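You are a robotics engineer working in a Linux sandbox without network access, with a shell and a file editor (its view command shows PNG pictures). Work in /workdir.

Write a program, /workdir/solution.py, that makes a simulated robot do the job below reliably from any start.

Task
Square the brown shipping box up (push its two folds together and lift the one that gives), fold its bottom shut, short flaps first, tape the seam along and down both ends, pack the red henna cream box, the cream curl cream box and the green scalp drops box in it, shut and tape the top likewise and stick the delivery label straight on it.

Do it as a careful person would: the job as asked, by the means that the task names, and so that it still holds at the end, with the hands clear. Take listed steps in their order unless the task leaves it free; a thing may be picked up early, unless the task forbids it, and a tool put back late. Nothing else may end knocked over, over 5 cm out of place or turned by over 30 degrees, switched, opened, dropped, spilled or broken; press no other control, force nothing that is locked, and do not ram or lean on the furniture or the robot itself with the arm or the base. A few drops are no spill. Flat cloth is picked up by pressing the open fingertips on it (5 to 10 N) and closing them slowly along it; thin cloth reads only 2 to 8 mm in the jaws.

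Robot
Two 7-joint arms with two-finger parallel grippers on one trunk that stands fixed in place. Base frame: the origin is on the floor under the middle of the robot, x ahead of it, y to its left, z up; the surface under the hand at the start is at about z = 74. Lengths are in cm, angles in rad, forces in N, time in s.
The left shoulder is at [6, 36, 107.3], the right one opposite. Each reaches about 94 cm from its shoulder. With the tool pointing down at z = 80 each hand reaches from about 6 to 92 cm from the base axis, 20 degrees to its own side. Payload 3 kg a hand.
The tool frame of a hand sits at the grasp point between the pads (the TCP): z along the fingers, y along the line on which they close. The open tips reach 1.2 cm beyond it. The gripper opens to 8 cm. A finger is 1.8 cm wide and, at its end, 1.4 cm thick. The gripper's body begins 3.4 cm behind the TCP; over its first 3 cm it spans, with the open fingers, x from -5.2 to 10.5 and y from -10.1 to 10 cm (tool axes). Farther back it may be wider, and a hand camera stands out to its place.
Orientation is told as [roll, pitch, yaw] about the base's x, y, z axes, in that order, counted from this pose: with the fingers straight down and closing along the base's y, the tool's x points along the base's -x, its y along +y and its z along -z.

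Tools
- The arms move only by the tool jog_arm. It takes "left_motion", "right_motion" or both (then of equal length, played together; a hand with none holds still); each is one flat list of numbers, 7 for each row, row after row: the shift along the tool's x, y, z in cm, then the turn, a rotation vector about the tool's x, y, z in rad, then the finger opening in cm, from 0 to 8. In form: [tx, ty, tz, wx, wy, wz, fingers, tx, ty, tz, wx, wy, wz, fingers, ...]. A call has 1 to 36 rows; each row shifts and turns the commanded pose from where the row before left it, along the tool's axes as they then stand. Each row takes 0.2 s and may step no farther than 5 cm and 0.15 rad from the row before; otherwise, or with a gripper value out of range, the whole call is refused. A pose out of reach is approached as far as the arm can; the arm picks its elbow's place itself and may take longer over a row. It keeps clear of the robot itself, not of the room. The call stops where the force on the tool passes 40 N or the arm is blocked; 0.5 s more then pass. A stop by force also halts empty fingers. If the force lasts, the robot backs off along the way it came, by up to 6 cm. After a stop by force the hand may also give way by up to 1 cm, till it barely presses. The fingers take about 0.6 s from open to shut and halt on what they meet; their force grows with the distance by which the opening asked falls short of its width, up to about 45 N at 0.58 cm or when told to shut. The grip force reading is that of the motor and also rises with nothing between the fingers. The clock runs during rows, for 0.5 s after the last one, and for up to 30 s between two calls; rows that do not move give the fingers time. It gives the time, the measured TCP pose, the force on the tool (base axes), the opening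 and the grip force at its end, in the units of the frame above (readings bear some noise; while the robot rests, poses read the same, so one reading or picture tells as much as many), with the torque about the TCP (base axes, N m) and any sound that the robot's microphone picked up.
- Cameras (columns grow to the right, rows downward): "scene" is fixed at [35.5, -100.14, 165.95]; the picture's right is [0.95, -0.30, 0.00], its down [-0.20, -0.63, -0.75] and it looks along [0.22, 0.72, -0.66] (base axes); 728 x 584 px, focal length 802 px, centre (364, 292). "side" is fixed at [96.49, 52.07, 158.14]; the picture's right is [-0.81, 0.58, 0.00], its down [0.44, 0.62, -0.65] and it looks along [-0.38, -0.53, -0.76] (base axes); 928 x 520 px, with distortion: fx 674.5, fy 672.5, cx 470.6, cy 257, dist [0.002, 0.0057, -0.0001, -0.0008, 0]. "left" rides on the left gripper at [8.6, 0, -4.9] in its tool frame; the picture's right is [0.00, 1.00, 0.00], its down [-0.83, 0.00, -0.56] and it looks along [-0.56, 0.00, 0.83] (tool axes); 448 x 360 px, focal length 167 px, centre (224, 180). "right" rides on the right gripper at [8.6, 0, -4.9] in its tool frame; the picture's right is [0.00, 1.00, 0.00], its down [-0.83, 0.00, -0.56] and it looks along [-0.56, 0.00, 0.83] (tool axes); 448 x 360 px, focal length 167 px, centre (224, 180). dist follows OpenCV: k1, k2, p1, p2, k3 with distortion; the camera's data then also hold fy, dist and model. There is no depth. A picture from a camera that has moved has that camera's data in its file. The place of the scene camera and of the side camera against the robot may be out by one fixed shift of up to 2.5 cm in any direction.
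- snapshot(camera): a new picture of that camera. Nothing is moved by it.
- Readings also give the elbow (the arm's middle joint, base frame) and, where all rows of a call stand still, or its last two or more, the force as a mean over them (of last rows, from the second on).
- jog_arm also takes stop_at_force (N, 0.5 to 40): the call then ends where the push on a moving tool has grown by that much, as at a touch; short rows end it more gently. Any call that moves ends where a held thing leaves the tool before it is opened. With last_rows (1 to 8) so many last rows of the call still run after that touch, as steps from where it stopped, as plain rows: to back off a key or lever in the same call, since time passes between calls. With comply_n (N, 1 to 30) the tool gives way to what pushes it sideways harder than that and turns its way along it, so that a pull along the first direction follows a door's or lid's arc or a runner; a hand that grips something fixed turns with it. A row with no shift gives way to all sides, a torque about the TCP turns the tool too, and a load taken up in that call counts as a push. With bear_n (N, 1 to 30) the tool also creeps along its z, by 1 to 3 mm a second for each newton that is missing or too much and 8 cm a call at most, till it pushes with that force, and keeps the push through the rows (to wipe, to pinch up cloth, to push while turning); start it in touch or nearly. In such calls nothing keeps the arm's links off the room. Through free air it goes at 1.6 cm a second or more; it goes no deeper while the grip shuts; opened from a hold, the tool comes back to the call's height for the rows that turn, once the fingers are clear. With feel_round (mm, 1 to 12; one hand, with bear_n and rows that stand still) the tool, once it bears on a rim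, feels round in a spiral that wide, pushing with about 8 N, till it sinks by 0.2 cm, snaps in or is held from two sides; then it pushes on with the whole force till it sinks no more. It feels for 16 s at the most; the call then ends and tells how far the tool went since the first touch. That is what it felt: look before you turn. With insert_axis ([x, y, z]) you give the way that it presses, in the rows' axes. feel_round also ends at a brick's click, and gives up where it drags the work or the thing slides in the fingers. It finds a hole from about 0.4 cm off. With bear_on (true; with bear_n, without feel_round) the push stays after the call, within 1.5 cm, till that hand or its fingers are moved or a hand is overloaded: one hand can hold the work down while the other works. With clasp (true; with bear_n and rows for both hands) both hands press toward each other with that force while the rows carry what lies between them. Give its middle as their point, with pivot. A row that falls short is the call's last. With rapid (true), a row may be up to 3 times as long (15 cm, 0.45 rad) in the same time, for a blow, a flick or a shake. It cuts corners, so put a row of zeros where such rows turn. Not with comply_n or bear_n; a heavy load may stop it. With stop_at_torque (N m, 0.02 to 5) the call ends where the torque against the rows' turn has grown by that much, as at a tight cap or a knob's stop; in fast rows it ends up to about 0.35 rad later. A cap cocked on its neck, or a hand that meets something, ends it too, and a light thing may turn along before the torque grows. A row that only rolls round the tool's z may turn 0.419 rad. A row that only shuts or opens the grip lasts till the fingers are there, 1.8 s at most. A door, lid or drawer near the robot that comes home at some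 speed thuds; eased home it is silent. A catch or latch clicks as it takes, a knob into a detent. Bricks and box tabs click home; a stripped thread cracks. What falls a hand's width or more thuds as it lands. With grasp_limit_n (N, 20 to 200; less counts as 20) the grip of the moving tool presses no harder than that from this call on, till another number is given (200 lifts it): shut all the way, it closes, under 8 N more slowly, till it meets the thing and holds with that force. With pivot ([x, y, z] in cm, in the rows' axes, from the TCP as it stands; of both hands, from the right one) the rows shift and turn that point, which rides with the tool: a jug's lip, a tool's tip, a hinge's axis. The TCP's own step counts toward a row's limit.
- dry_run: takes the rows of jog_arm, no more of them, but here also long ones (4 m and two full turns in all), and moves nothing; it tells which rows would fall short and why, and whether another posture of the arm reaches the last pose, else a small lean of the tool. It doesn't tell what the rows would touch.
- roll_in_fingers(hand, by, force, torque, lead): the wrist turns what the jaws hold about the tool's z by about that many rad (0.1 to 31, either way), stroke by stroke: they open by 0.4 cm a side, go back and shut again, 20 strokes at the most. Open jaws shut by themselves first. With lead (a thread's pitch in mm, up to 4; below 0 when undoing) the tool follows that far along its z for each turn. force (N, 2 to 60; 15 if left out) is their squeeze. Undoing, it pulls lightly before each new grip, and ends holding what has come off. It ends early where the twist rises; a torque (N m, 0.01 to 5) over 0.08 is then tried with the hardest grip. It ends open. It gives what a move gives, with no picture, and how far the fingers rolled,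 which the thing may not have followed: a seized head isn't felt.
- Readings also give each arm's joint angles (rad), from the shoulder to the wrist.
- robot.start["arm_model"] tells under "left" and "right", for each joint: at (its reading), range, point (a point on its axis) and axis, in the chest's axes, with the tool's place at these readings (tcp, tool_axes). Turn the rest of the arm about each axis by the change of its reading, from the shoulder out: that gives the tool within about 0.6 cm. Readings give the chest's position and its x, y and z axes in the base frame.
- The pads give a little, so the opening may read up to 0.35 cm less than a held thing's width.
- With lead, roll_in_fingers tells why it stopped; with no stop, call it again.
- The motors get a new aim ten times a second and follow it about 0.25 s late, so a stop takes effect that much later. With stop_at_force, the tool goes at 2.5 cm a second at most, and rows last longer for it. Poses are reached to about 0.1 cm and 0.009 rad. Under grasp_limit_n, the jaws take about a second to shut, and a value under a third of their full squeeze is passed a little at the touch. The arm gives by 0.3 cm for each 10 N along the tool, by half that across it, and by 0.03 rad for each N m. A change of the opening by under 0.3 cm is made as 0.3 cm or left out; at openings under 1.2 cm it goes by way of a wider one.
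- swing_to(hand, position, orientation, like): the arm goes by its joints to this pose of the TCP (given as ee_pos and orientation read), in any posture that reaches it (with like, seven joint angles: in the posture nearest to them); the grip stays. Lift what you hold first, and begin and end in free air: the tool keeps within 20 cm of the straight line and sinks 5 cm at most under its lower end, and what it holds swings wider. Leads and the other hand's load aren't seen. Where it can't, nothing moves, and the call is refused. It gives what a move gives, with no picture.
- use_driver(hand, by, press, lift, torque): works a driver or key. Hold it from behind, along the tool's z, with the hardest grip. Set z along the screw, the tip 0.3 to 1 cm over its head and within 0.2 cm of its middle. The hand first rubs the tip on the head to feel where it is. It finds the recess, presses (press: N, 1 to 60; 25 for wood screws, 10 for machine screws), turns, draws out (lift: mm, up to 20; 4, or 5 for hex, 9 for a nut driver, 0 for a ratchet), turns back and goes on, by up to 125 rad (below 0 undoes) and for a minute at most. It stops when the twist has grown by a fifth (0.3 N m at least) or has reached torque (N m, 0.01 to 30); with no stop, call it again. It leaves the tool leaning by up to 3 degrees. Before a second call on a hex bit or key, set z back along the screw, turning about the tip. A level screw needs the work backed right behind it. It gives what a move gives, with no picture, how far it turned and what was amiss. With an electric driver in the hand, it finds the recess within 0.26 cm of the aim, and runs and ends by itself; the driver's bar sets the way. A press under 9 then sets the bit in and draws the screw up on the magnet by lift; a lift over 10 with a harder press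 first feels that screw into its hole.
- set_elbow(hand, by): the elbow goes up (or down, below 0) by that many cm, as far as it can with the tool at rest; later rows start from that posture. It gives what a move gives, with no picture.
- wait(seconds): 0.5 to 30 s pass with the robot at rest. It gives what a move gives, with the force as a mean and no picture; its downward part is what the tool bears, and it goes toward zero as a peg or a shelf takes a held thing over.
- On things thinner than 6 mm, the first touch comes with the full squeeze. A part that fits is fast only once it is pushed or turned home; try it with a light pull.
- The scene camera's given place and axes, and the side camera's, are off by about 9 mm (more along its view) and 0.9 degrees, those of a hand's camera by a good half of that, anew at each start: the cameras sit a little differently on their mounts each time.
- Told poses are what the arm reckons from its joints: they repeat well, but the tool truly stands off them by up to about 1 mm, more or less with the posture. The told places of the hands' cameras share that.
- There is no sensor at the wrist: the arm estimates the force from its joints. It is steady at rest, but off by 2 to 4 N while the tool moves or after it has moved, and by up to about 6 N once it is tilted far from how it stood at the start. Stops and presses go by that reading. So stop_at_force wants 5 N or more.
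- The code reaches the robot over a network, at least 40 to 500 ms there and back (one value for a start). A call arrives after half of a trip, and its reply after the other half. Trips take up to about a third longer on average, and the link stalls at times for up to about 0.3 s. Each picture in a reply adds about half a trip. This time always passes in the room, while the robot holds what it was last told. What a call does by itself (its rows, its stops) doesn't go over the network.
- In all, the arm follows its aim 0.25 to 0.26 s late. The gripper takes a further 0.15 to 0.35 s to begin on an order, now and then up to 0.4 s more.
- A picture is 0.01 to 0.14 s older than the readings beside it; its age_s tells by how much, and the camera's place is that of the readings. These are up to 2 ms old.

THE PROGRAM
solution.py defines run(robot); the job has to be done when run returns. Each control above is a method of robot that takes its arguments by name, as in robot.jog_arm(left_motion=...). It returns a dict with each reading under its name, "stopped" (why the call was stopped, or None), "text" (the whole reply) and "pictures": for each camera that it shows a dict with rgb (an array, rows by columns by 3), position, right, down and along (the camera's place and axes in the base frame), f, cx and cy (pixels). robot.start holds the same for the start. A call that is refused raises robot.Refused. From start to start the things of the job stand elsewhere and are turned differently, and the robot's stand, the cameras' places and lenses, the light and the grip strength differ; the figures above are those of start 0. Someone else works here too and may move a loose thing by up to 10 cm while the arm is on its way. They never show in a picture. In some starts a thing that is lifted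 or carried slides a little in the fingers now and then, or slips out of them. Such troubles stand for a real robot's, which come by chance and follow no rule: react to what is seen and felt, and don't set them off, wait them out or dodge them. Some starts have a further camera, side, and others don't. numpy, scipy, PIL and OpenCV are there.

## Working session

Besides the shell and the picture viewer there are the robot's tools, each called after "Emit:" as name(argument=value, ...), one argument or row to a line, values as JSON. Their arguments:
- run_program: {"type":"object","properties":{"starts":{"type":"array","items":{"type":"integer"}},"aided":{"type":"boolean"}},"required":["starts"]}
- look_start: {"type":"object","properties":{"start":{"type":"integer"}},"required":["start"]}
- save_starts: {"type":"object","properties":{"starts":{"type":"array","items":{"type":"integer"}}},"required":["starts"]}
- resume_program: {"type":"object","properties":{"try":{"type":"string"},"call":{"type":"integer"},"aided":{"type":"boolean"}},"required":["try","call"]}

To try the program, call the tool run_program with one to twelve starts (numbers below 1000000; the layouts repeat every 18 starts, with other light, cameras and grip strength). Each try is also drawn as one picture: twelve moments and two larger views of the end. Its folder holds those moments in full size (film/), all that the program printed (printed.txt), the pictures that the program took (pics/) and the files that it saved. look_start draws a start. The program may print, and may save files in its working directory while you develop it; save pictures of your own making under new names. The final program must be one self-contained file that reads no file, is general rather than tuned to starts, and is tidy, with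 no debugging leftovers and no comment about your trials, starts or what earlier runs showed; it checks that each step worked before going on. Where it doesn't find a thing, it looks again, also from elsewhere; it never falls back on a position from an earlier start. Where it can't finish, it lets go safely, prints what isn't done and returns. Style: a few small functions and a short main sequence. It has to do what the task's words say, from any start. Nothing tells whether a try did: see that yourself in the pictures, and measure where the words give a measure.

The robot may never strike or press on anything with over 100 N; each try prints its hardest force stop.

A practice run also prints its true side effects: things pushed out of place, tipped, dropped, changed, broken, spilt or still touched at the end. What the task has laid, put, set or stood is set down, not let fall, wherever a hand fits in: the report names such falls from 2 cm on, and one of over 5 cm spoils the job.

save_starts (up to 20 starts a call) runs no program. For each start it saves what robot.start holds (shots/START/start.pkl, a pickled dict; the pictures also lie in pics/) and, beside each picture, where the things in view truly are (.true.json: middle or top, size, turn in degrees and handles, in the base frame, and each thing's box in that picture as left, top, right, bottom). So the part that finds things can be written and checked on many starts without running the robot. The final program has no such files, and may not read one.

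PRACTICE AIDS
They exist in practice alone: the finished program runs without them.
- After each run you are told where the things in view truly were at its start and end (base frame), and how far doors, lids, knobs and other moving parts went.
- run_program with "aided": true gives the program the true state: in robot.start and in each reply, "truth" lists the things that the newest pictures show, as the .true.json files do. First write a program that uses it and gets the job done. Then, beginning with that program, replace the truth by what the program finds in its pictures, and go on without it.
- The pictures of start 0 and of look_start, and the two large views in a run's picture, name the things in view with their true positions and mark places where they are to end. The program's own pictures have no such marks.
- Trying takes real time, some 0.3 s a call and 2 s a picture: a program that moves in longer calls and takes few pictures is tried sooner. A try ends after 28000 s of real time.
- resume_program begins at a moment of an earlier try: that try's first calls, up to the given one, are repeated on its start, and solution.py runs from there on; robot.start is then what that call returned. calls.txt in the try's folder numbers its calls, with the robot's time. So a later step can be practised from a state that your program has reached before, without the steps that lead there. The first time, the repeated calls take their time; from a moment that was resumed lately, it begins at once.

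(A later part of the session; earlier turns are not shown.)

```bash
cd /workdir; ls; wc -l src/*.py
```

```text
__pycache__
al.py
bak
bc.py
boxlib.py
bt.py
build.sh
crop.py
dev.py
dry.py
e1.py
ed.py
ex.py
ik1.py
kin.py
lay.py
lg.sh
mk.sh
nv.py
pics
pipe.py
pl.py
runs
shots
show.py
sm.sh
solution.py
src
st
start0
sv.py
t.py
tl.sh
tv.py
util.py
v
vt.py
xlib.py
   97 src/a_base.py
  109 src/b_motion.py
  259 src/c_vision.py
  184 src/d_plan.py
  284 src/e_steps.py
  380 src/f_box.py
   54 src/g_main.py
 1367 total
```

```bash
cd /workdir; cat src/a_base.py src/b_motion.py
```

```text
"""Squares up a shipping box, tapes its bottom, packs three cartons, tapes its top and labels it.

Lengths are in cm, angles in degrees, forces in N. Things are found with the two hand cameras.
"""
import itertools
import re
from contextlib import suppress

import cv2
import numpy as np
from numpy.linalg import norm
from scipy.ndimage import distance_transform_edt, map_coordinates
from scipy.optimize import least_squares
from scipy.spatial.transform import Rotation

HANDS = ("left", "right")
SIDE = {"left": 1, "right": -1}
SHOULDER = {"left": (6, 36), "right": (6, -36)}
HOME = {"left": np.array([48., 25, 108]), "right": np.array([48., -48, 108])}
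WRIST = {"left": -75, "right": 53}      # the middle of the range of yaws with the fingers down
TABLE = 74.0
CAMERA = (8.6, 0, -4.9)                 # in the tool frame
END, WALL = 12.2, 8.68                  # from the middle of the box to its end walls and long walls
UPRIGHT, ON_FLAPS = 84.25, 92.65        # the height of the box's rim
CARTONS = {"green": (11.0, 3.8, 3.6), "cream": (13.0, 4.6, 3.8), "red": (14.0, 5.2, 3.6)}
THINGS = (*CARTONS, "flat", "label", "gun")


class Trouble(Exception):
    """A step did not work."""


# ---------------------------------------------------------------- geometry

def vec(*values):
    return np.array(values, float)


def sin(angle):
    return np.sin(np.radians(angle))


def cos(angle):
    return np.cos(np.radians(angle))


def rot(rotvec):
    return Rotation.from_rotvec(rotvec).as_matrix()


def spin(before, after):
    return Rotation.from_matrix(before.T @ after).as_rotvec()


def rx(angle):
    return rot([np.radians(angle), 0, 0])


def ry(angle):
    return rot([0, np.radians(angle), 0])


def rz(angle):
    return rot([0, 0, np.radians(angle)])


def down(yaw=0):
    """Tool axes with the fingers down. At yaw 0 they close along y and the camera looks toward +x."""
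    return rz(yaw) @ np.diag([-1., 1, -1])


def wrap(angle, around=0, period=360):
    return (angle - around + period / 2) % period - period / 2 + around


def block(xs, ys, zs):
    return np.array(list(itertools.product(xs, ys, zs)), float)


class Frame:
    """A level frame. Calling it turns a tool pose given in it into a waypoint."""

    def __init__(self, x, y, yaw, z=0.):
        self.origin, self.yaw, self.axes = vec(x, y, z), yaw, rz(yaw)

    def __call__(self, x, y, z, axes=None, gap=None):
        return self.world(vec(x, y, z)), None if axes is None else self.axes @ axes, gap

    def tip(self, point, axes, part, gap=None):
        """The waypoint that brings a part of the tool to a point."""
        return self(*(vec(*point) - axes @ vec(*part)), axes, gap)

    def world(self, points):
        return self.origin + np.asarray(points) @ self.axes.T

    def local(self, points):
        return (np.asarray(points) - self.origin) @ self.axes


# ---------------------------------------------------------------- moving and looking

def grip(gap):
    return None, None, gap


def interpolate(aims, routes, step, turn):
    """Cuts routes that are played together into poses at most step cm and turn degrees apart."""
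    poses = []
    for waypoints in itertools.zip_longest(*routes.values(), fillvalue=grip(None)):
        ends = {hand: [old if new is None else new for old, new in zip(aims[hand], waypoint)]
                for hand, waypoint in zip(routes, waypoints)}
        moves = {hand: (ends[hand][0] - aims[hand][0], spin(aims[hand][1], ends[hand][1])) for hand in routes}
        count = int(max(max(norm(shift) / step, np.degrees(norm(twist)) / turn) for shift, twist in moves.values()) + .999) or 1
        poses += [{hand: (aims[hand][0] + t * shift, aims[hand][1] @ rot(t * twist), ends[hand][2])
                   for hand, (shift, twist) in moves.items()} for t in np.arange(1, count + 1) / count]
        aims = ends
    return poses


class Bot:
    """The robot, and what it has learnt of the room. A waypoint is (position, axes, gap); None keeps a value."""

    def __init__(self, robot):
        self.robot, self.reply = robot, robot.start
        self.aim = {hand: (*self.pose(hand), 8.) for hand in HANDS}
        self.holding, self.attempt, self.gun_astray, self.sounds = None, 0, False, []
        self.colour, self.mount = {}, {hand: np.zeros(6) for hand in HANDS}
        self.place, self.rim, self.depth = {}, None, 0
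        self.work = self.taping = self.zone = self.table = self.room = self.bare = None

    def read(self, hand, what):
        return np.array(self.reply[f"{hand}_{what}"], float)

    def pose(self, hand):
        return self.read(hand, "ee_pos"), Rotation.from_euler("xyz", self.read(hand, "orientation")).as_matrix() @ down()

    def take_pose(self, *hands):
        """Goes on from where the hands are, after the robot has changed their aim by itself."""
        for hand in hands:
            self.aim[hand] = (*self.pose(hand), self.aim[hand][2])

    def go(self, left=(), right=(), step=4., turn=8.5, **options):
        """Moves through the waypoints. Tells whether a touch (stop_at_force) ended the move."""
        routes = {hand: route for hand, route in zip(HANDS, (left, right)) if route}
        poses = interpolate(self.aim, routes, step, turn)
        while poses:
            rows = {hand + "_motion": [] for hand in routes}
            for pose in poses[:36]:
                for hand, (position, axes, gap) in pose.items():
                    before, turned, _ = self.aim[hand]
                    rows[hand + "_motion"] += map(float, (*(position - before) @ turned, *spin(turned, axes), gap))
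                self.aim.update(pose)
            self.reply = self.robot.jog_arm(**rows, **options)
            stop, text = self.reply["stopped"] or "", self.reply["text"]
            self.sounds += re.findall(r"\w+", " ".join(re.findall("heard: (.*)", text)))
            missed = max(norm(self.pose(hand)[0] - self.aim[hand][0]) for hand in routes)
            self.take_pose(*(HANDS if stop else routes if "out of reach" in text else ()))
            if "held thing" in stop and not self.holding:
                poses = poses[min(int(re.search(r"row (\d+)", text).group(1)), len(poses)) - 1:]
            elif "held thing" in stop:
                lost, self.holding = self.holding, None
                raise Trouble(f"the {lost} slipped out of the hand")
            elif stop and ("stop_at_force" not in options or "its limit" in stop):
                raise Trouble(stop)
            elif stop:
                return True
            elif "out of reach" in text and missed > 2:
                raise Trouble("a pose is out of reach")
            else:
                poses = poses[36:]
            poses = interpolate(self.aim, {hand: [pose[hand] for pose in poses] for hand in routes}, step + .3, turn + .05)
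        return False

    def both(self, waypoint, values, **options):
        """Moves the hands as a pair: waypoint takes the hand's side and one of the values."""
        return self.go(*[[waypoint(SIDE[hand], *value) for value in values] for hand in HANDS], **options)

    def above(self, hand, position, yaw, gap=None):
        """A route to a pose with the fingers down that turns the wrist within its range."""
        here, axes, _ = self.aim[hand]
        now = wrap(np.degrees(np.arctan2(-axes[1, 0], -axes[0, 0])), WRIST[hand])
        return [((here + position) / 2, down((now + yaw) / 2), gap), (position, down(yaw), gap)]

    def raised(self, hand, height):
        return vec(*self.aim[hand][0][:2], max(height, self.aim[hand][0][2])), None, None

    def swing(self, hand, position, axes, like):
        orientation = Rotation.from_matrix(axes @ down()).as_euler("xyz")
        self.reply = self.robot.swing_to(hand=hand, position=position.tolist(), orientation=orientation.tolist(), like=like)
        self.take_pose(hand)
        if self.reply["stopped"]:
            raise Trouble(self.reply["stopped"])

    def home(self, *hands):
        for hand in hands:
            self.swing(hand, HOME[hand], down(), [.2, 0, 0, 2.2, 0, .9, .1])

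    def wait(self, seconds):
        self.reply = self.robot.wait(seconds=seconds)

    def picture(self, hand):
        position, axes = self.pose(hand)
        return {**self.robot.snapshot(camera=hand)["pictures"][hand], "fingertips": position + axes @ (1, 0, 1.2)}

    def look(self, *hands):
        return [View(hand, self.picture(hand), self.colour[hand], self.mount[hand]) for hand in hands]
```

```bash
cd /workdir; cat src/f_box.py src/g_main.py
```

```text
# ---------------------------------------------------------------- folding and moving the standing box

def box_frame(bot):
    return Frame(*bot.place["box"][:3], bot.rim)


def folded(bot):
    """Whether both long flaps lean in."""
    return bot.place["box"][6:].min() > 33


def fold_short_flaps(bot):
    """Each hand bends a short flap well past level, so that it stays down."""
    def tucking(side, inward, height, shear=0., gap=8):
        stagger = 2.6 * skew * np.clip(1.2 - inward / 5, 0, 1)
        return box(-side * (END + 5.52 - inward + stagger), -side * (2.6 - 4 * skew * shear), height,
                   ry(-8 * side) @ down(-90 * side), gap)

    box, skew = box_frame(bot), sin(bot.place["box"][3])
    bot.both(tucking, [(-1.5, 12.5), (-1.5, 5.75)])
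    bot.both(tucking, [(.3, 5.75), (2.6, 5), (4.3, 3.85, .1), (5.5, 2.55, .3), (6.1, 1.45, .5), (6.3, .75, .7), (6.3, 0, .7),
                       (6.3, -1.35, .4), (6.3, -2.6)], step=.7)
    bot.both(tucking, [(6.3, -2.6, 0, gap) for gap in np.linspace(7, 2.6, 6)])
    bot.wait(2)
    bot.both(tucking, [(6.3, -2.6, 0, 6), (6.3, 3.5), (3, 12.5)])
    bot.place["box"][3:6] = 0, 90, 90


def fold_long_flaps(bot):
    """The hands press both long flaps down at once, so that the box stays in place."""
    def pressing(side, inward, height):
        return box.tip((0, side * (WALL - inward), height), rx(-35 * side) @ down(-90 * side), (-.9, 0, 1.2), 8)

    box = box_frame(bot)
    bot.both(pressing, [(-7, 12), (-2.5, 7)])
    if bot.both(pressing, [(.3, 7), (3, 6.3), (4.7, 5), (5.5, 3), (5.7, 1.8)], step=1, stop_at_force=20):
        raise Trouble("the long flaps jammed")
    bot.both(pressing, [(5.7, 1.25)], step=.5)
    bot.wait(3)
    bot.both(pressing, [(4, 4), (0, 8), (-6, 10)])


def fold_flaps(bot):
    """Folds the upper flaps in, short ones first."""
    bring_box(bot, turned(bot.work, FOLD_YAW), (4, 8))
    if bot.place["box"][6:].max() < 33:
        fold_short_flaps(bot)
        find_box(bot)
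    fold_long_flaps(bot)
    find_box(bot)
    if not folded(bot):
        raise Trouble("the long flaps were not folded")


def shift_box(bot, goal):
    """Takes the box between the fingertips, which slip along its walls, and slides it toward a goal."""
    def clasping(side, x, y, yaw, out=-.1, lift=0.):
        lean = rx(-15 * side) if folded(bot) else ry(15) @ rx(-47 * side)
        return Frame(x, y, yaw, bot.rim).tip((0, side * (8.85 + out), lift - 2.3), lean @ down(-90 * side), (-.9, 0, 1.2), 5)

    start, *path, end = choose_box_path(bot, bot.place["box"][:3], goal)
    bot.both(clasping, [(*start, 9, 12), (*start, 3.5, 3), (*start, 2)])
    bot.both(clasping, [start], step=.5)
    bot.both(clasping, [new for old, new in zip([start, *path], path) if norm(new - old) > .01] + [end], step=2, turn=6)
    bot.both(clasping, [(*end, 2.5), (*end, 5, 6), (*end, 9, 12)])
    bot.place["box"][:3] = end


def bring_box(bot, goal, within=(3, 5)):
    """Looks at the box and shifts it till it stands at the goal. Gives its frame."""
    for _ in range(4):
        find_box(bot)
        box = box_frame(bot)
        if norm(box.origin[:2] - goal[:2]) < within[0] and abs(box.yaw - goal[2]) < within[1]:
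            return box
        shift_box(bot, goal)
    raise Trouble("the box could not be brought into place")


def roll(bot, grasp, yaw, corners, goal):
    """Clasps the long walls at a point and rolls the box over its end by a quarter turn. Gives the point's new place."""
    def clasping(side, point, angle, out=-.45):
        return Frame(*point[:2], yaw, point[2]).tip((0, side * (8.85 + out), 0), ry(angle - 90) @ rx(-73 * side) @ down(90 * side),
                                                    (.9, 0, 1.2), 5)

    def carried(angle, gap):
        return vec(*grasp[:2] + (goal - grasp[:2]) * angle / 90, TABLE + gap - (corners @ ry(angle).T)[:, 2].min()), angle

    end = carried(90, 0)[0]
    bot.both(clasping, [(grasp + (0, 0, 3), 0, 4), (grasp, 0, 1.5)])
    bot.both(clasping, [(grasp, 0)], step=.5)
    bot.both(clasping, [carried(angle, 1.5) for angle in range(0, 91, 15)], step=2, turn=6)
    bot.both(clasping, [(end, 90)], step=.5)
    bot.both(clasping, [(end, 90, 2), (end + (0, 0, 5), 90, 4)])
    return end


def turn_over(bot):
    """Stands the box on its taped bottom by two quarter turns."""
    restore_gun(bot)
    box = bring_box(bot, bot.work)
    grasp, shift = box.world((0, 0, -5.05)), 2.5 * box.axes[:, 0]
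    for hand, like in zip(HANDS, ([0, .7, .4, 2.1, 1.9, 1.1, -1], [-.3, .5, .1, 2.3, 1.7, 1.4, -1])):
        side = SIDE[hand]
        bot.swing(hand, *box.tip((0, side * 17, 7), ry(-60) @ rx(-73 * side) @ down(90 * side), (.9, 0, 1.2))[:2], like)
    grasp = roll(bot, grasp, box.yaw, block((-12.4, 12.4), (0,), (5.4, -13.6)), bot.work[:2] + shift[:2])
    roll(bot, grasp - shift, box.yaw, block((7.9, -11.1), (0,), (-12.4, 12.4)), bot.work[:2])
    bot.go(*[[(bot.aim[hand][0] + (0, 8 * SIDE[hand], 10), None, 8)] for hand in HANDS])
    bot.home(*HANDS)
    bot.place["box"], bot.rim = vec(*bot.work[:2], box.yaw, 0, 0, 0, 0, 0), UPRIGHT
    find_box(bot)


# ---------------------------------------------------------------- taping

# The hand holds the gun close to the roll and leans back, which lays more of the pads along the handle.
GUN_GRASP, GUN_LEAN = (1.2, 0, 2.9), ry(-17)
GUN_WAY = vec(58, -52, 104)                                 # between its place and the box
ROLLER = vec(GUN_GRASP[0] - 19.5, -3.4, 0) @ GUN_LEAN       # in the tool frame


def holding_gun(bot, height, gap=None, rest="gun"):
    """The hand's pose at a height over the gun's place on the table."""
    rolled, pitch, level = RESTS.get(rest, (0, 0, GUN_GRASP[2]))
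    along = -.4 if rolled else GUN_GRASP[0]                 # unless the gun's plate is underneath, the fingers pass behind it
    return Frame(*bot.place[rest], TABLE + level + height)(*ry(-pitch) @ (along, 0, 0), ry(-pitch / 2) @ down() @ GUN_LEAN, gap)


def take_gun(bot, rest="gun"):
    """Grips the gun's handle from above and lifts it to beside the box."""
    width, hover = 3.6 if rest == "gun on its back" else 2.1, (22, 13) if rest == "gun" else (27, 14)
    close_in(bot, rest, lambda: {"right": (holding_gun(bot, 0, None, rest)[0], wrap(bot.place[rest][2], WRIST["right"]), 6)}, hover)
    position, axes, _ = holding_gun(bot, 0, None, rest)
    bot.go(right=[(position - 12 * axes[:, 2], axes, width + 2.4)])
    bot.gun_astray = True
    if bot.go(right=[(position, None, None)], stop_at_force=8):
        raise Trouble("the fingers did not pass the tape gun's handle")
    bot.go(right=[grip(0)] * 3, grasp_limit_n=200)
    if abs(bot.read("right", "finger_gap") - width) > .5:
        release(bot, "right", 6)
        raise Trouble("the tape gun was not gripped")
    bot.holding = "gun"
    bot.go(right=[bot.raised("right", TABLE + (14 if rest == "gun" else 30))], step=2.5)
    bot.go(right=[(position, axes @ GUN_LEAN, None) for position, axes, _ in bot.above("right", GUN_WAY, 0)])


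def put_gun_back(bot):
    bot.go(right=[(GUN_WAY, down() @ GUN_LEAN, None), holding_gun(bot, 12)])
    bot.go(right=[holding_gun(bot, 1.5)], step=1)
    bot.go(right=[holding_gun(bot, 0)], stop_at_force=10)
    release(bot, "right", 4.5)
    bot.go(right=[bot.raised("right", TABLE + 22)])
    find(bot, "gun", bot.look("right"))
    bot.gun_astray = False


def find_fallen_gun(bot):
    """Looks for the gun all over the table, then from three sides. Tells how it lies."""
    views, pose = look_around(bot), None
    for yaws in ((-50, 50, 150), ()):
        quality, pose, rest = max(((*locate(views, rest, pose, .7), rest) for rest in RESTS), key=lambda result: result[0])
        log("    rest", rest, quality, fm(pose))
        note(bot, "rest", views)
        views = []
        for yaw in yaws:
            bot.go(right=bot.above("right", Frame(*pose, TABLE).world((4, 0, 30)) - rz(yaw) @ (4, 0, 0), yaw))
            views += bot.look("right")
    if quality < .4:
        raise Trouble("the tape gun was not found")
    bot.place[rest] = pose
    return rest


def free_gun(bot, rest):
    """Slides a fallen gun away from whatever keeps the hand from its handle."""
    pose, path = bot.place[rest], choose_gun_path(bot, rest)
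    if norm(path[-1] - path[0]) > 0:
        spot = (*resting(rest, ROLL).mean(0)[:2], resting(rest, ROLL)[:, 2].max() + .3)
        hands = turned(Frame(*pose).world(spot), 0) + block((0,), (0,), range(-90, 181, 15))
        cost = crowding(np.minimum(bot.bare, neighbours(bot, rest)), hands, PRESSING_HAND, 1) + abs(hands[:, 2]) / 200
        slide(bot, "right", rest, lambda: choose_gun_path(bot, rest), spot, 2, 10, (22, 12), hands[cost.argmin(), 2] - pose[2])


def roll_gun(bot, angle):
    """Lets the gun go close over the table, rolled about its handle."""
    rolled = rx(angle) @ down() @ GUN_LEAN
    bot.go(right=[(vec(48, -50, TABLE + 20), None, None), (vec(48, -50, TABLE + 13), rolled, None)], step=2.5)
    bot.go(right=[(vec(48, -50, TABLE + 6.5), None, None)], stop_at_force=7)
    release(bot, "right", 8)
    bot.go(right=[(bot.aim["right"][0] - 6 * rolled[:, 2], None, None), (HOME["right"], down(), None)], step=2)


def restore_gun(bot):
    """Brings a gun that has fallen back to its place. If it lies the wrong way up, it is first rolled on by quarter turns."""
    for _ in range(5):
        if not bot.gun_astray:
            return
        rest = find_fallen_gun(bot)
        free_gun(bot, rest)
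        take_gun(bot, rest)
        if rest == "fallen gun":
            put_gun_back(bot)
        else:
            roll_gun(bot, 80 if rest == "gun upside down" else 45)
    raise Trouble("the tape gun could not be turned the right way up")


def run_gun(bot, box):
    """The left hand holds the flaps shut while the gun runs up the far end, along the seam and down the near end."""
    def rolling(*steps):
        return [box.tip((x, y, z), ry(-lean - 90) @ rx(-90) @ GUN_LEAN, roller) for x, z, lean, y in ((*step, 0)[:4] for step in steps)]

    roller = ROLLER
    bot.go([box(-9, 10, 14, ry(-8) @ down(), 8), box(-9, 0, 12), box(-9, 0, 7)])
    bot.go([box(-9, 0, .9)], step=1)
    bot.go(right=rolling((0, 0, 15, -24), (8, 4, 20, -10), (15.5, 3, 18), (14.5, -4.2, 8)), step=3, turn=7)
    # A weak grip presses the roller hard enough only while the gun keeps giving way in it.
    give = np.interp(bot.read("right", "grip_force"), (24, 36), (2.4, 0))
    bot.go(right=rolling((12.3, -4.2, 8), (12.1 - give, -.3, 8)), step=1.4)
    bot.go(right=rolling((13.4, 0, 8), (13.3, 1.8, 6), (12.5, 2.9, 4), (11.3, 2.9, 4)), step=.8)
    if not bot.go(right=rolling((11.3, 0, 4)), step=.3, stop_at_force=8):
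        raise Trouble("the tape gun has slid in the fingers")
    position, axes = bot.pose("right")
    roller = ROLLER - vec(box.local(position + axes @ ROLLER)[2] - 1.65, 0, 0) @ GUN_LEAN       # as felt on the top
    log("    roller", fm(box.local(position + axes @ ROLLER), 2))
    bot.go([box(-9, 0, .9)], rolling((11.2, 1.15, 4), (2.5, 1.15, 4)), step=1)
    bot.go([box(-9, 0, 5), box(-9, 12, 8, rx(-15) @ down(-45)), box(-2, 10, 5, rx(-17) @ down(-90)), box(-1, 7.6, 2.5)])
    bot.go([box(-1, 7.6, .95)], step=.5)
    bot.go(right=rolling((-11.9, 1.15, 4), (-12.8, 1.4, 10), (-13.7, .8, 45), (-13.7, -.3, 84)), step=1, turn=7)
    bot.go(right=rolling((-12.8, -.4, 84), (-12.75, -3.6, 84)), step=.8)
    bot.go(right=rolling((-14, -3.6, 80), (-16, -3.6, 58), (-18.5, -3.6, 25), (-19, -3.6, 10), (-19, 3, 10)), step=1, turn=7)
    bot.go([box(-1, 10, 8), box(-1, 20, 16)], rolling((-10, 3, 15, -22)), step=3)


def tape(bot):
    if bot.attempt and is_taped(bot):
        return
    restore_gun(bot)
    box = bring_box(bot, bot.taping, (2.5, 5))
    bot.home(*HANDS)
    take_gun(bot)
    run_gun(bot, box)
    put_gun_back(bot)
    if not is_taped(bot):
        raise Trouble("the tape does not run along the seam and down both ends")


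def shows_tape(views, box, points):
    """Whether the box is yellower at nearly all of the points than beside them."""
    found = np.zeros(len(points), bool)
    for view in views:
        pixels = np.array([view.project(box.world(points + (0, y, 0))) for y in (0, -5, 5)])
        yellow = sample(np.log(view.rgb[..., 0] / view.rgb[..., 2]), pixels)
        found |= (yellow[0] > yellow[1:].max(0) + .17) & view.shows(pixels).all(0)
    return found.mean() > .85


def is_taped(bot):
    """Looks at the seam and at both ends."""
    views = find_box(bot)
    box = box_frame(bot)
    if bot.place["box"][6:].min() < 78 or not shows_tape(views, box, block(range(-11, 12), (0,), (.25,))):
        return False
    bot.go([box(-12, 12, 16, down(-45)), box(-22, 2, 14, down(-30))], bot.above("right", HOME["right"], 0))
    near = shows_tape(bot.look("left"), box, block((-12.4,), (-1, 0, 1), (-1, -2, -3)))
    bot.go([box(-12, 12, 16, down(-45)), box(-2, 20, 16, down(-90))], [box(10, -22, 16, down(60)), box(18, -7, 14, down(135))])
    far = shows_tape(bot.look("right"), box, block((12.4,), (-1, 0, 1), (-1, -2, -3)))
    bot.go(right=[box(10, -22, 16, down(60))])
    log("    taped", near, far, *bot.sounds)
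    return near and far


# ---------------------------------------------------------------- packing and labelling

# Where each carton goes: along the box, its roll, and the height of what it is laid on, from the rim.
SLOTS = {"green": (-3.1, 14, -9.75), "cream": (2.1, -4, -9.2), "red": (0, 0, -6)}
LABEL_Y = -4.1                          # the label lies beside the seam


def packed(bot, name):
    """Looks into the box for a carton."""
    box, (x, _, floor) = box_frame(bot), SLOTS[name]
    bot.go([bot.raised("left", bot.rim + 13)])
    bot.go(bot.above("left", box.world((0, -GRIP_OFFSET, 13)), box.yaw - 90))
    views = bot.look("left")
    note(bot, "packed", views)
    model = rigid("white" if name == "cream" else name, carton_block(name) + (0, 0, bot.rim + floor - TABLE))
    (pose,), (quality,) = fit(views, [model], [vec(*box.world((x, 0, 0))[:2], box.yaw + 90)], WIDE)
    log("    packed", fm(box.local([*pose[:2], 0])[:2]), fm(pose[2] - box.yaw), quality)
    return quality > .5 or share(views, name, box.world(block(range(-10, 11), range(-6, 7), (floor + 3,))))[0].mean() > .04


def pack_carton(bot, name):
    """Lays a carton across the box, between the short flaps' reach."""
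    (_, width, height), (x, roll_angle, floor), depth = CARTONS[name], SLOTS[name], .5
    box = bring_box(bot, turned(bot.work, PACK_YAW))
    if bot.attempt:
        if packed(bot, name):
            return
        find_again(bot, [name])
    pick(bot, name, depth)
    tilted = ry(roll_angle) @ down(-90)
    middle = vec(x, 0, floor + (height * tilted[2, 2] * -1 + width * abs(tilted[2, 1])) / 2)
    x, y, z = middle + tilted @ vec(-GRIP_OFFSET, 0, depth - height / 2)
    bot.go([bot.raised("left", bot.rim + 15)])
    bot.go(bot.above("left", box.world((0, y, 15)), box.yaw - 90))
    note(bot, "held_" + name, bot.look("left"))
    bot.go([box(0, y, 7)])
    bot.go([box(0, y, 2), box(.6 * x, y, z + 4.5, tilted), box(x, y, z + 2.5)], step=1.5)
    bot.go([box(x, y, z)], stop_at_force=7)
    if bot.aim["left"][0][2] > bot.rim + z + 2:
        raise Trouble(f"the {name} carton did not go in")
    release(bot, "left", width + .9)
    del bot.place[name]
    bot.go([box(.8 * x, y, z + 3.5), box(0, y, 3, down(-90))], step=1.5)
    if not packed(bot, name):
        raise Trouble(f"the {name} carton does not lie in the box")


def take_label(bot):
    """Pinches the end of the label that overhangs the feeder, rising as the jaws bend it up, and lifts it off."""
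    def pinching(x, height, gap=None, lean=42):
        return Frame(*bot.place["label"], TABLE + 7.5).tip((x - 5.7, 0, height), ry(-lean) @ down(-90 * SIDE[hand]), (0, 0, 1.2), gap)

    hand = label_hand(bot)
    bot.home(*HANDS)
    bot.go(**{hand: [pinching(-9, 17, 3.4, 25)]})
    for _ in range(3):
        bot.go(**{hand: [pinching(-1, 9)]})
        if find(bot, "label", bot.look(hand)) < 1:
            break
    bot.go(**{hand: [pinching(-1, .3), pinching(1.9, .3)]}, step=1.2)
    bot.go(**{hand: [grip(1.8), grip(1.8), pinching(2.1, 2), grip(1.8)]}, step=.6)
    bot.holding = "label"
    bot.go(**{hand: [grip(0)] * 3}, grasp_limit_n=200)
    bot.go(**{hand: [pinching(2.1, 4), pinching(2.1, 8), pinching(-2, 15, lean=50)]}, step=1)
    views = bot.look(hand)
    note(bot, "label", views)
    if share(views, "white", Frame(*bot.place["label"], TABLE).world(block(range(-2, 5), range(-3, 4), (7.5,))))[0].mean() > .35:
        bot.holding = None
        raise Trouble("the label stayed on the feeder")


def lay_label(bot):
    """Lays the label along one half of the top, far end first."""
    def laying(x, height, pitch, gap=None):
        return box_frame(bot).tip((x, LABEL_Y, height + .3), ry(pitch - 90) @ down(-90 * SIDE[hand]), (0, 0, 1.2), gap)

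    hand = label_hand(bot)
    bot.go(**{hand: [bot.raised(hand, TABLE + 23), laying(-1, 14, 50), laying(-.9, 8, 35)]}, step=3)
    bot.go(**{hand: [laying(-.8, 6.8, 36), laying(-1.9, 5.5, 45), laying(-2.6, 4, 52), laying(-3, 2.4, 58), laying(-3.2, 2, 64)]}, step=.7)
    del bot.place["label"]
    release(bot, hand, 2)
    bot.go(**{hand: [grip(2), grip(2), laying(-5.5, 2.3, 64), laying(-8, 4, 64), laying(-10, 8, 64), laying(-8, 14, 90)]}, step=1.2)


def stick_label(bot):
    """Puts the label on the box, looks where it lies and presses it on."""
    if "label" in bot.place:
        bring_box(bot, choose_label_place(bot))
        take_label(bot)
        lay_label(bot)
    bot.home(*HANDS)
    box = box_frame(bot)
    bot.go([box(0, LABEL_Y, 15, down(), 3.5), box(0, LABEL_Y, 9)])
    views, model = bot.look("left"), rigid("white", LABEL + (0, 0, bot.rim + .3 - TABLE))
    note(bot, "label", views)
    (pose,), (quality,) = fit(views, [model], [vec(*box.world((0, LABEL_Y, 0))[:2], box.yaw)], (25, *WIDE))
    log("    label", fm(box.local([*pose[:2], 0])[:2]), fm(pose[2] - box.yaw), quality)
    if quality < .5:
        raise Trouble("the label does not lie on the box")
    label = Frame(*pose, bot.rim)
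    for x in (0, 2.3, 4.6, -2.3, -4.6):
        bot.go([label(x, 0, 2.3)])
        bot.go([label(x, 0, .3)], stop_at_force=7)
        bot.go([label(x, 0, 2.8)])
    if abs(label.yaw - box.yaw) > 6:
        raise Trouble("the label is not straight")


# ---------------------------------------------------------------- the job

def let_go(bot):
    """Sets down what is held and takes the hands clear."""
    if bot.holding in CARTONS:
        set_aside(bot, bot.holding)
    elif bot.holding == "gun":
        with suppress(Trouble):
            bot.go([bot.raised("left", bot.rim + 16)], [(bot.aim["right"][0] + (0, 0, 9), None, None)], step=2)
        bot.home(*HANDS)
        put_gun_back(bot)
    elif bot.holding == "label":
        lay_label(bot)
    elif bot.holding == "box":
        bot.go([(bot.aim["left"][0] - (0, 0, 12), None, None)], stop_at_force=7)
        release(bot, "left", 6)
    bot.holding = None
    with suppress(Trouble):
        bot.go(*[[(position - 5 * axes[:, 2], None, None)] for position, axes, _ in bot.aim.values()], step=1.5)
    with suppress(Trouble):
        bot.go(*[[bot.raised(hand, TABLE + 34), grip(8)] for hand in HANDS], step=3)
    bot.home(*HANDS)


def attempt(bot, step):
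    """Tries a step up to five times, letting go after each failure. Tells whether it worked."""
    for bot.attempt in range(5):
        for action in (step, let_go, let_go):
            try:
                action(bot)
                if action is step:
                    return True
                break
            except (Trouble, bot.robot.Refused) as trouble:
                print("trouble:", trouble)
    return False


STEPS = [("finding the things", survey), ("making room", make_room), ("squaring up", square_up), ("standing the box", stand_up),
         ("folding the bottom", fold_flaps), ("taping the bottom", tape), ("turning the box over", turn_over),
         *[(f"packing the {name} carton", lambda bot, name=name: pack_carton(bot, name)) for name in SLOTS],
         ("folding the top", fold_flaps), ("taping the top", tape), ("the label", stick_label),
         ("putting the tape gun back", restore_gun)]


def run(robot):
    bot = Bot(robot)
    for number, (_, step) in enumerate(STEPS):
        if not attempt(bot, step):
            print("Not done:", ", ".join(name for name, _ in STEPS[number:]))
            return
    attempt(bot, let_go)
```

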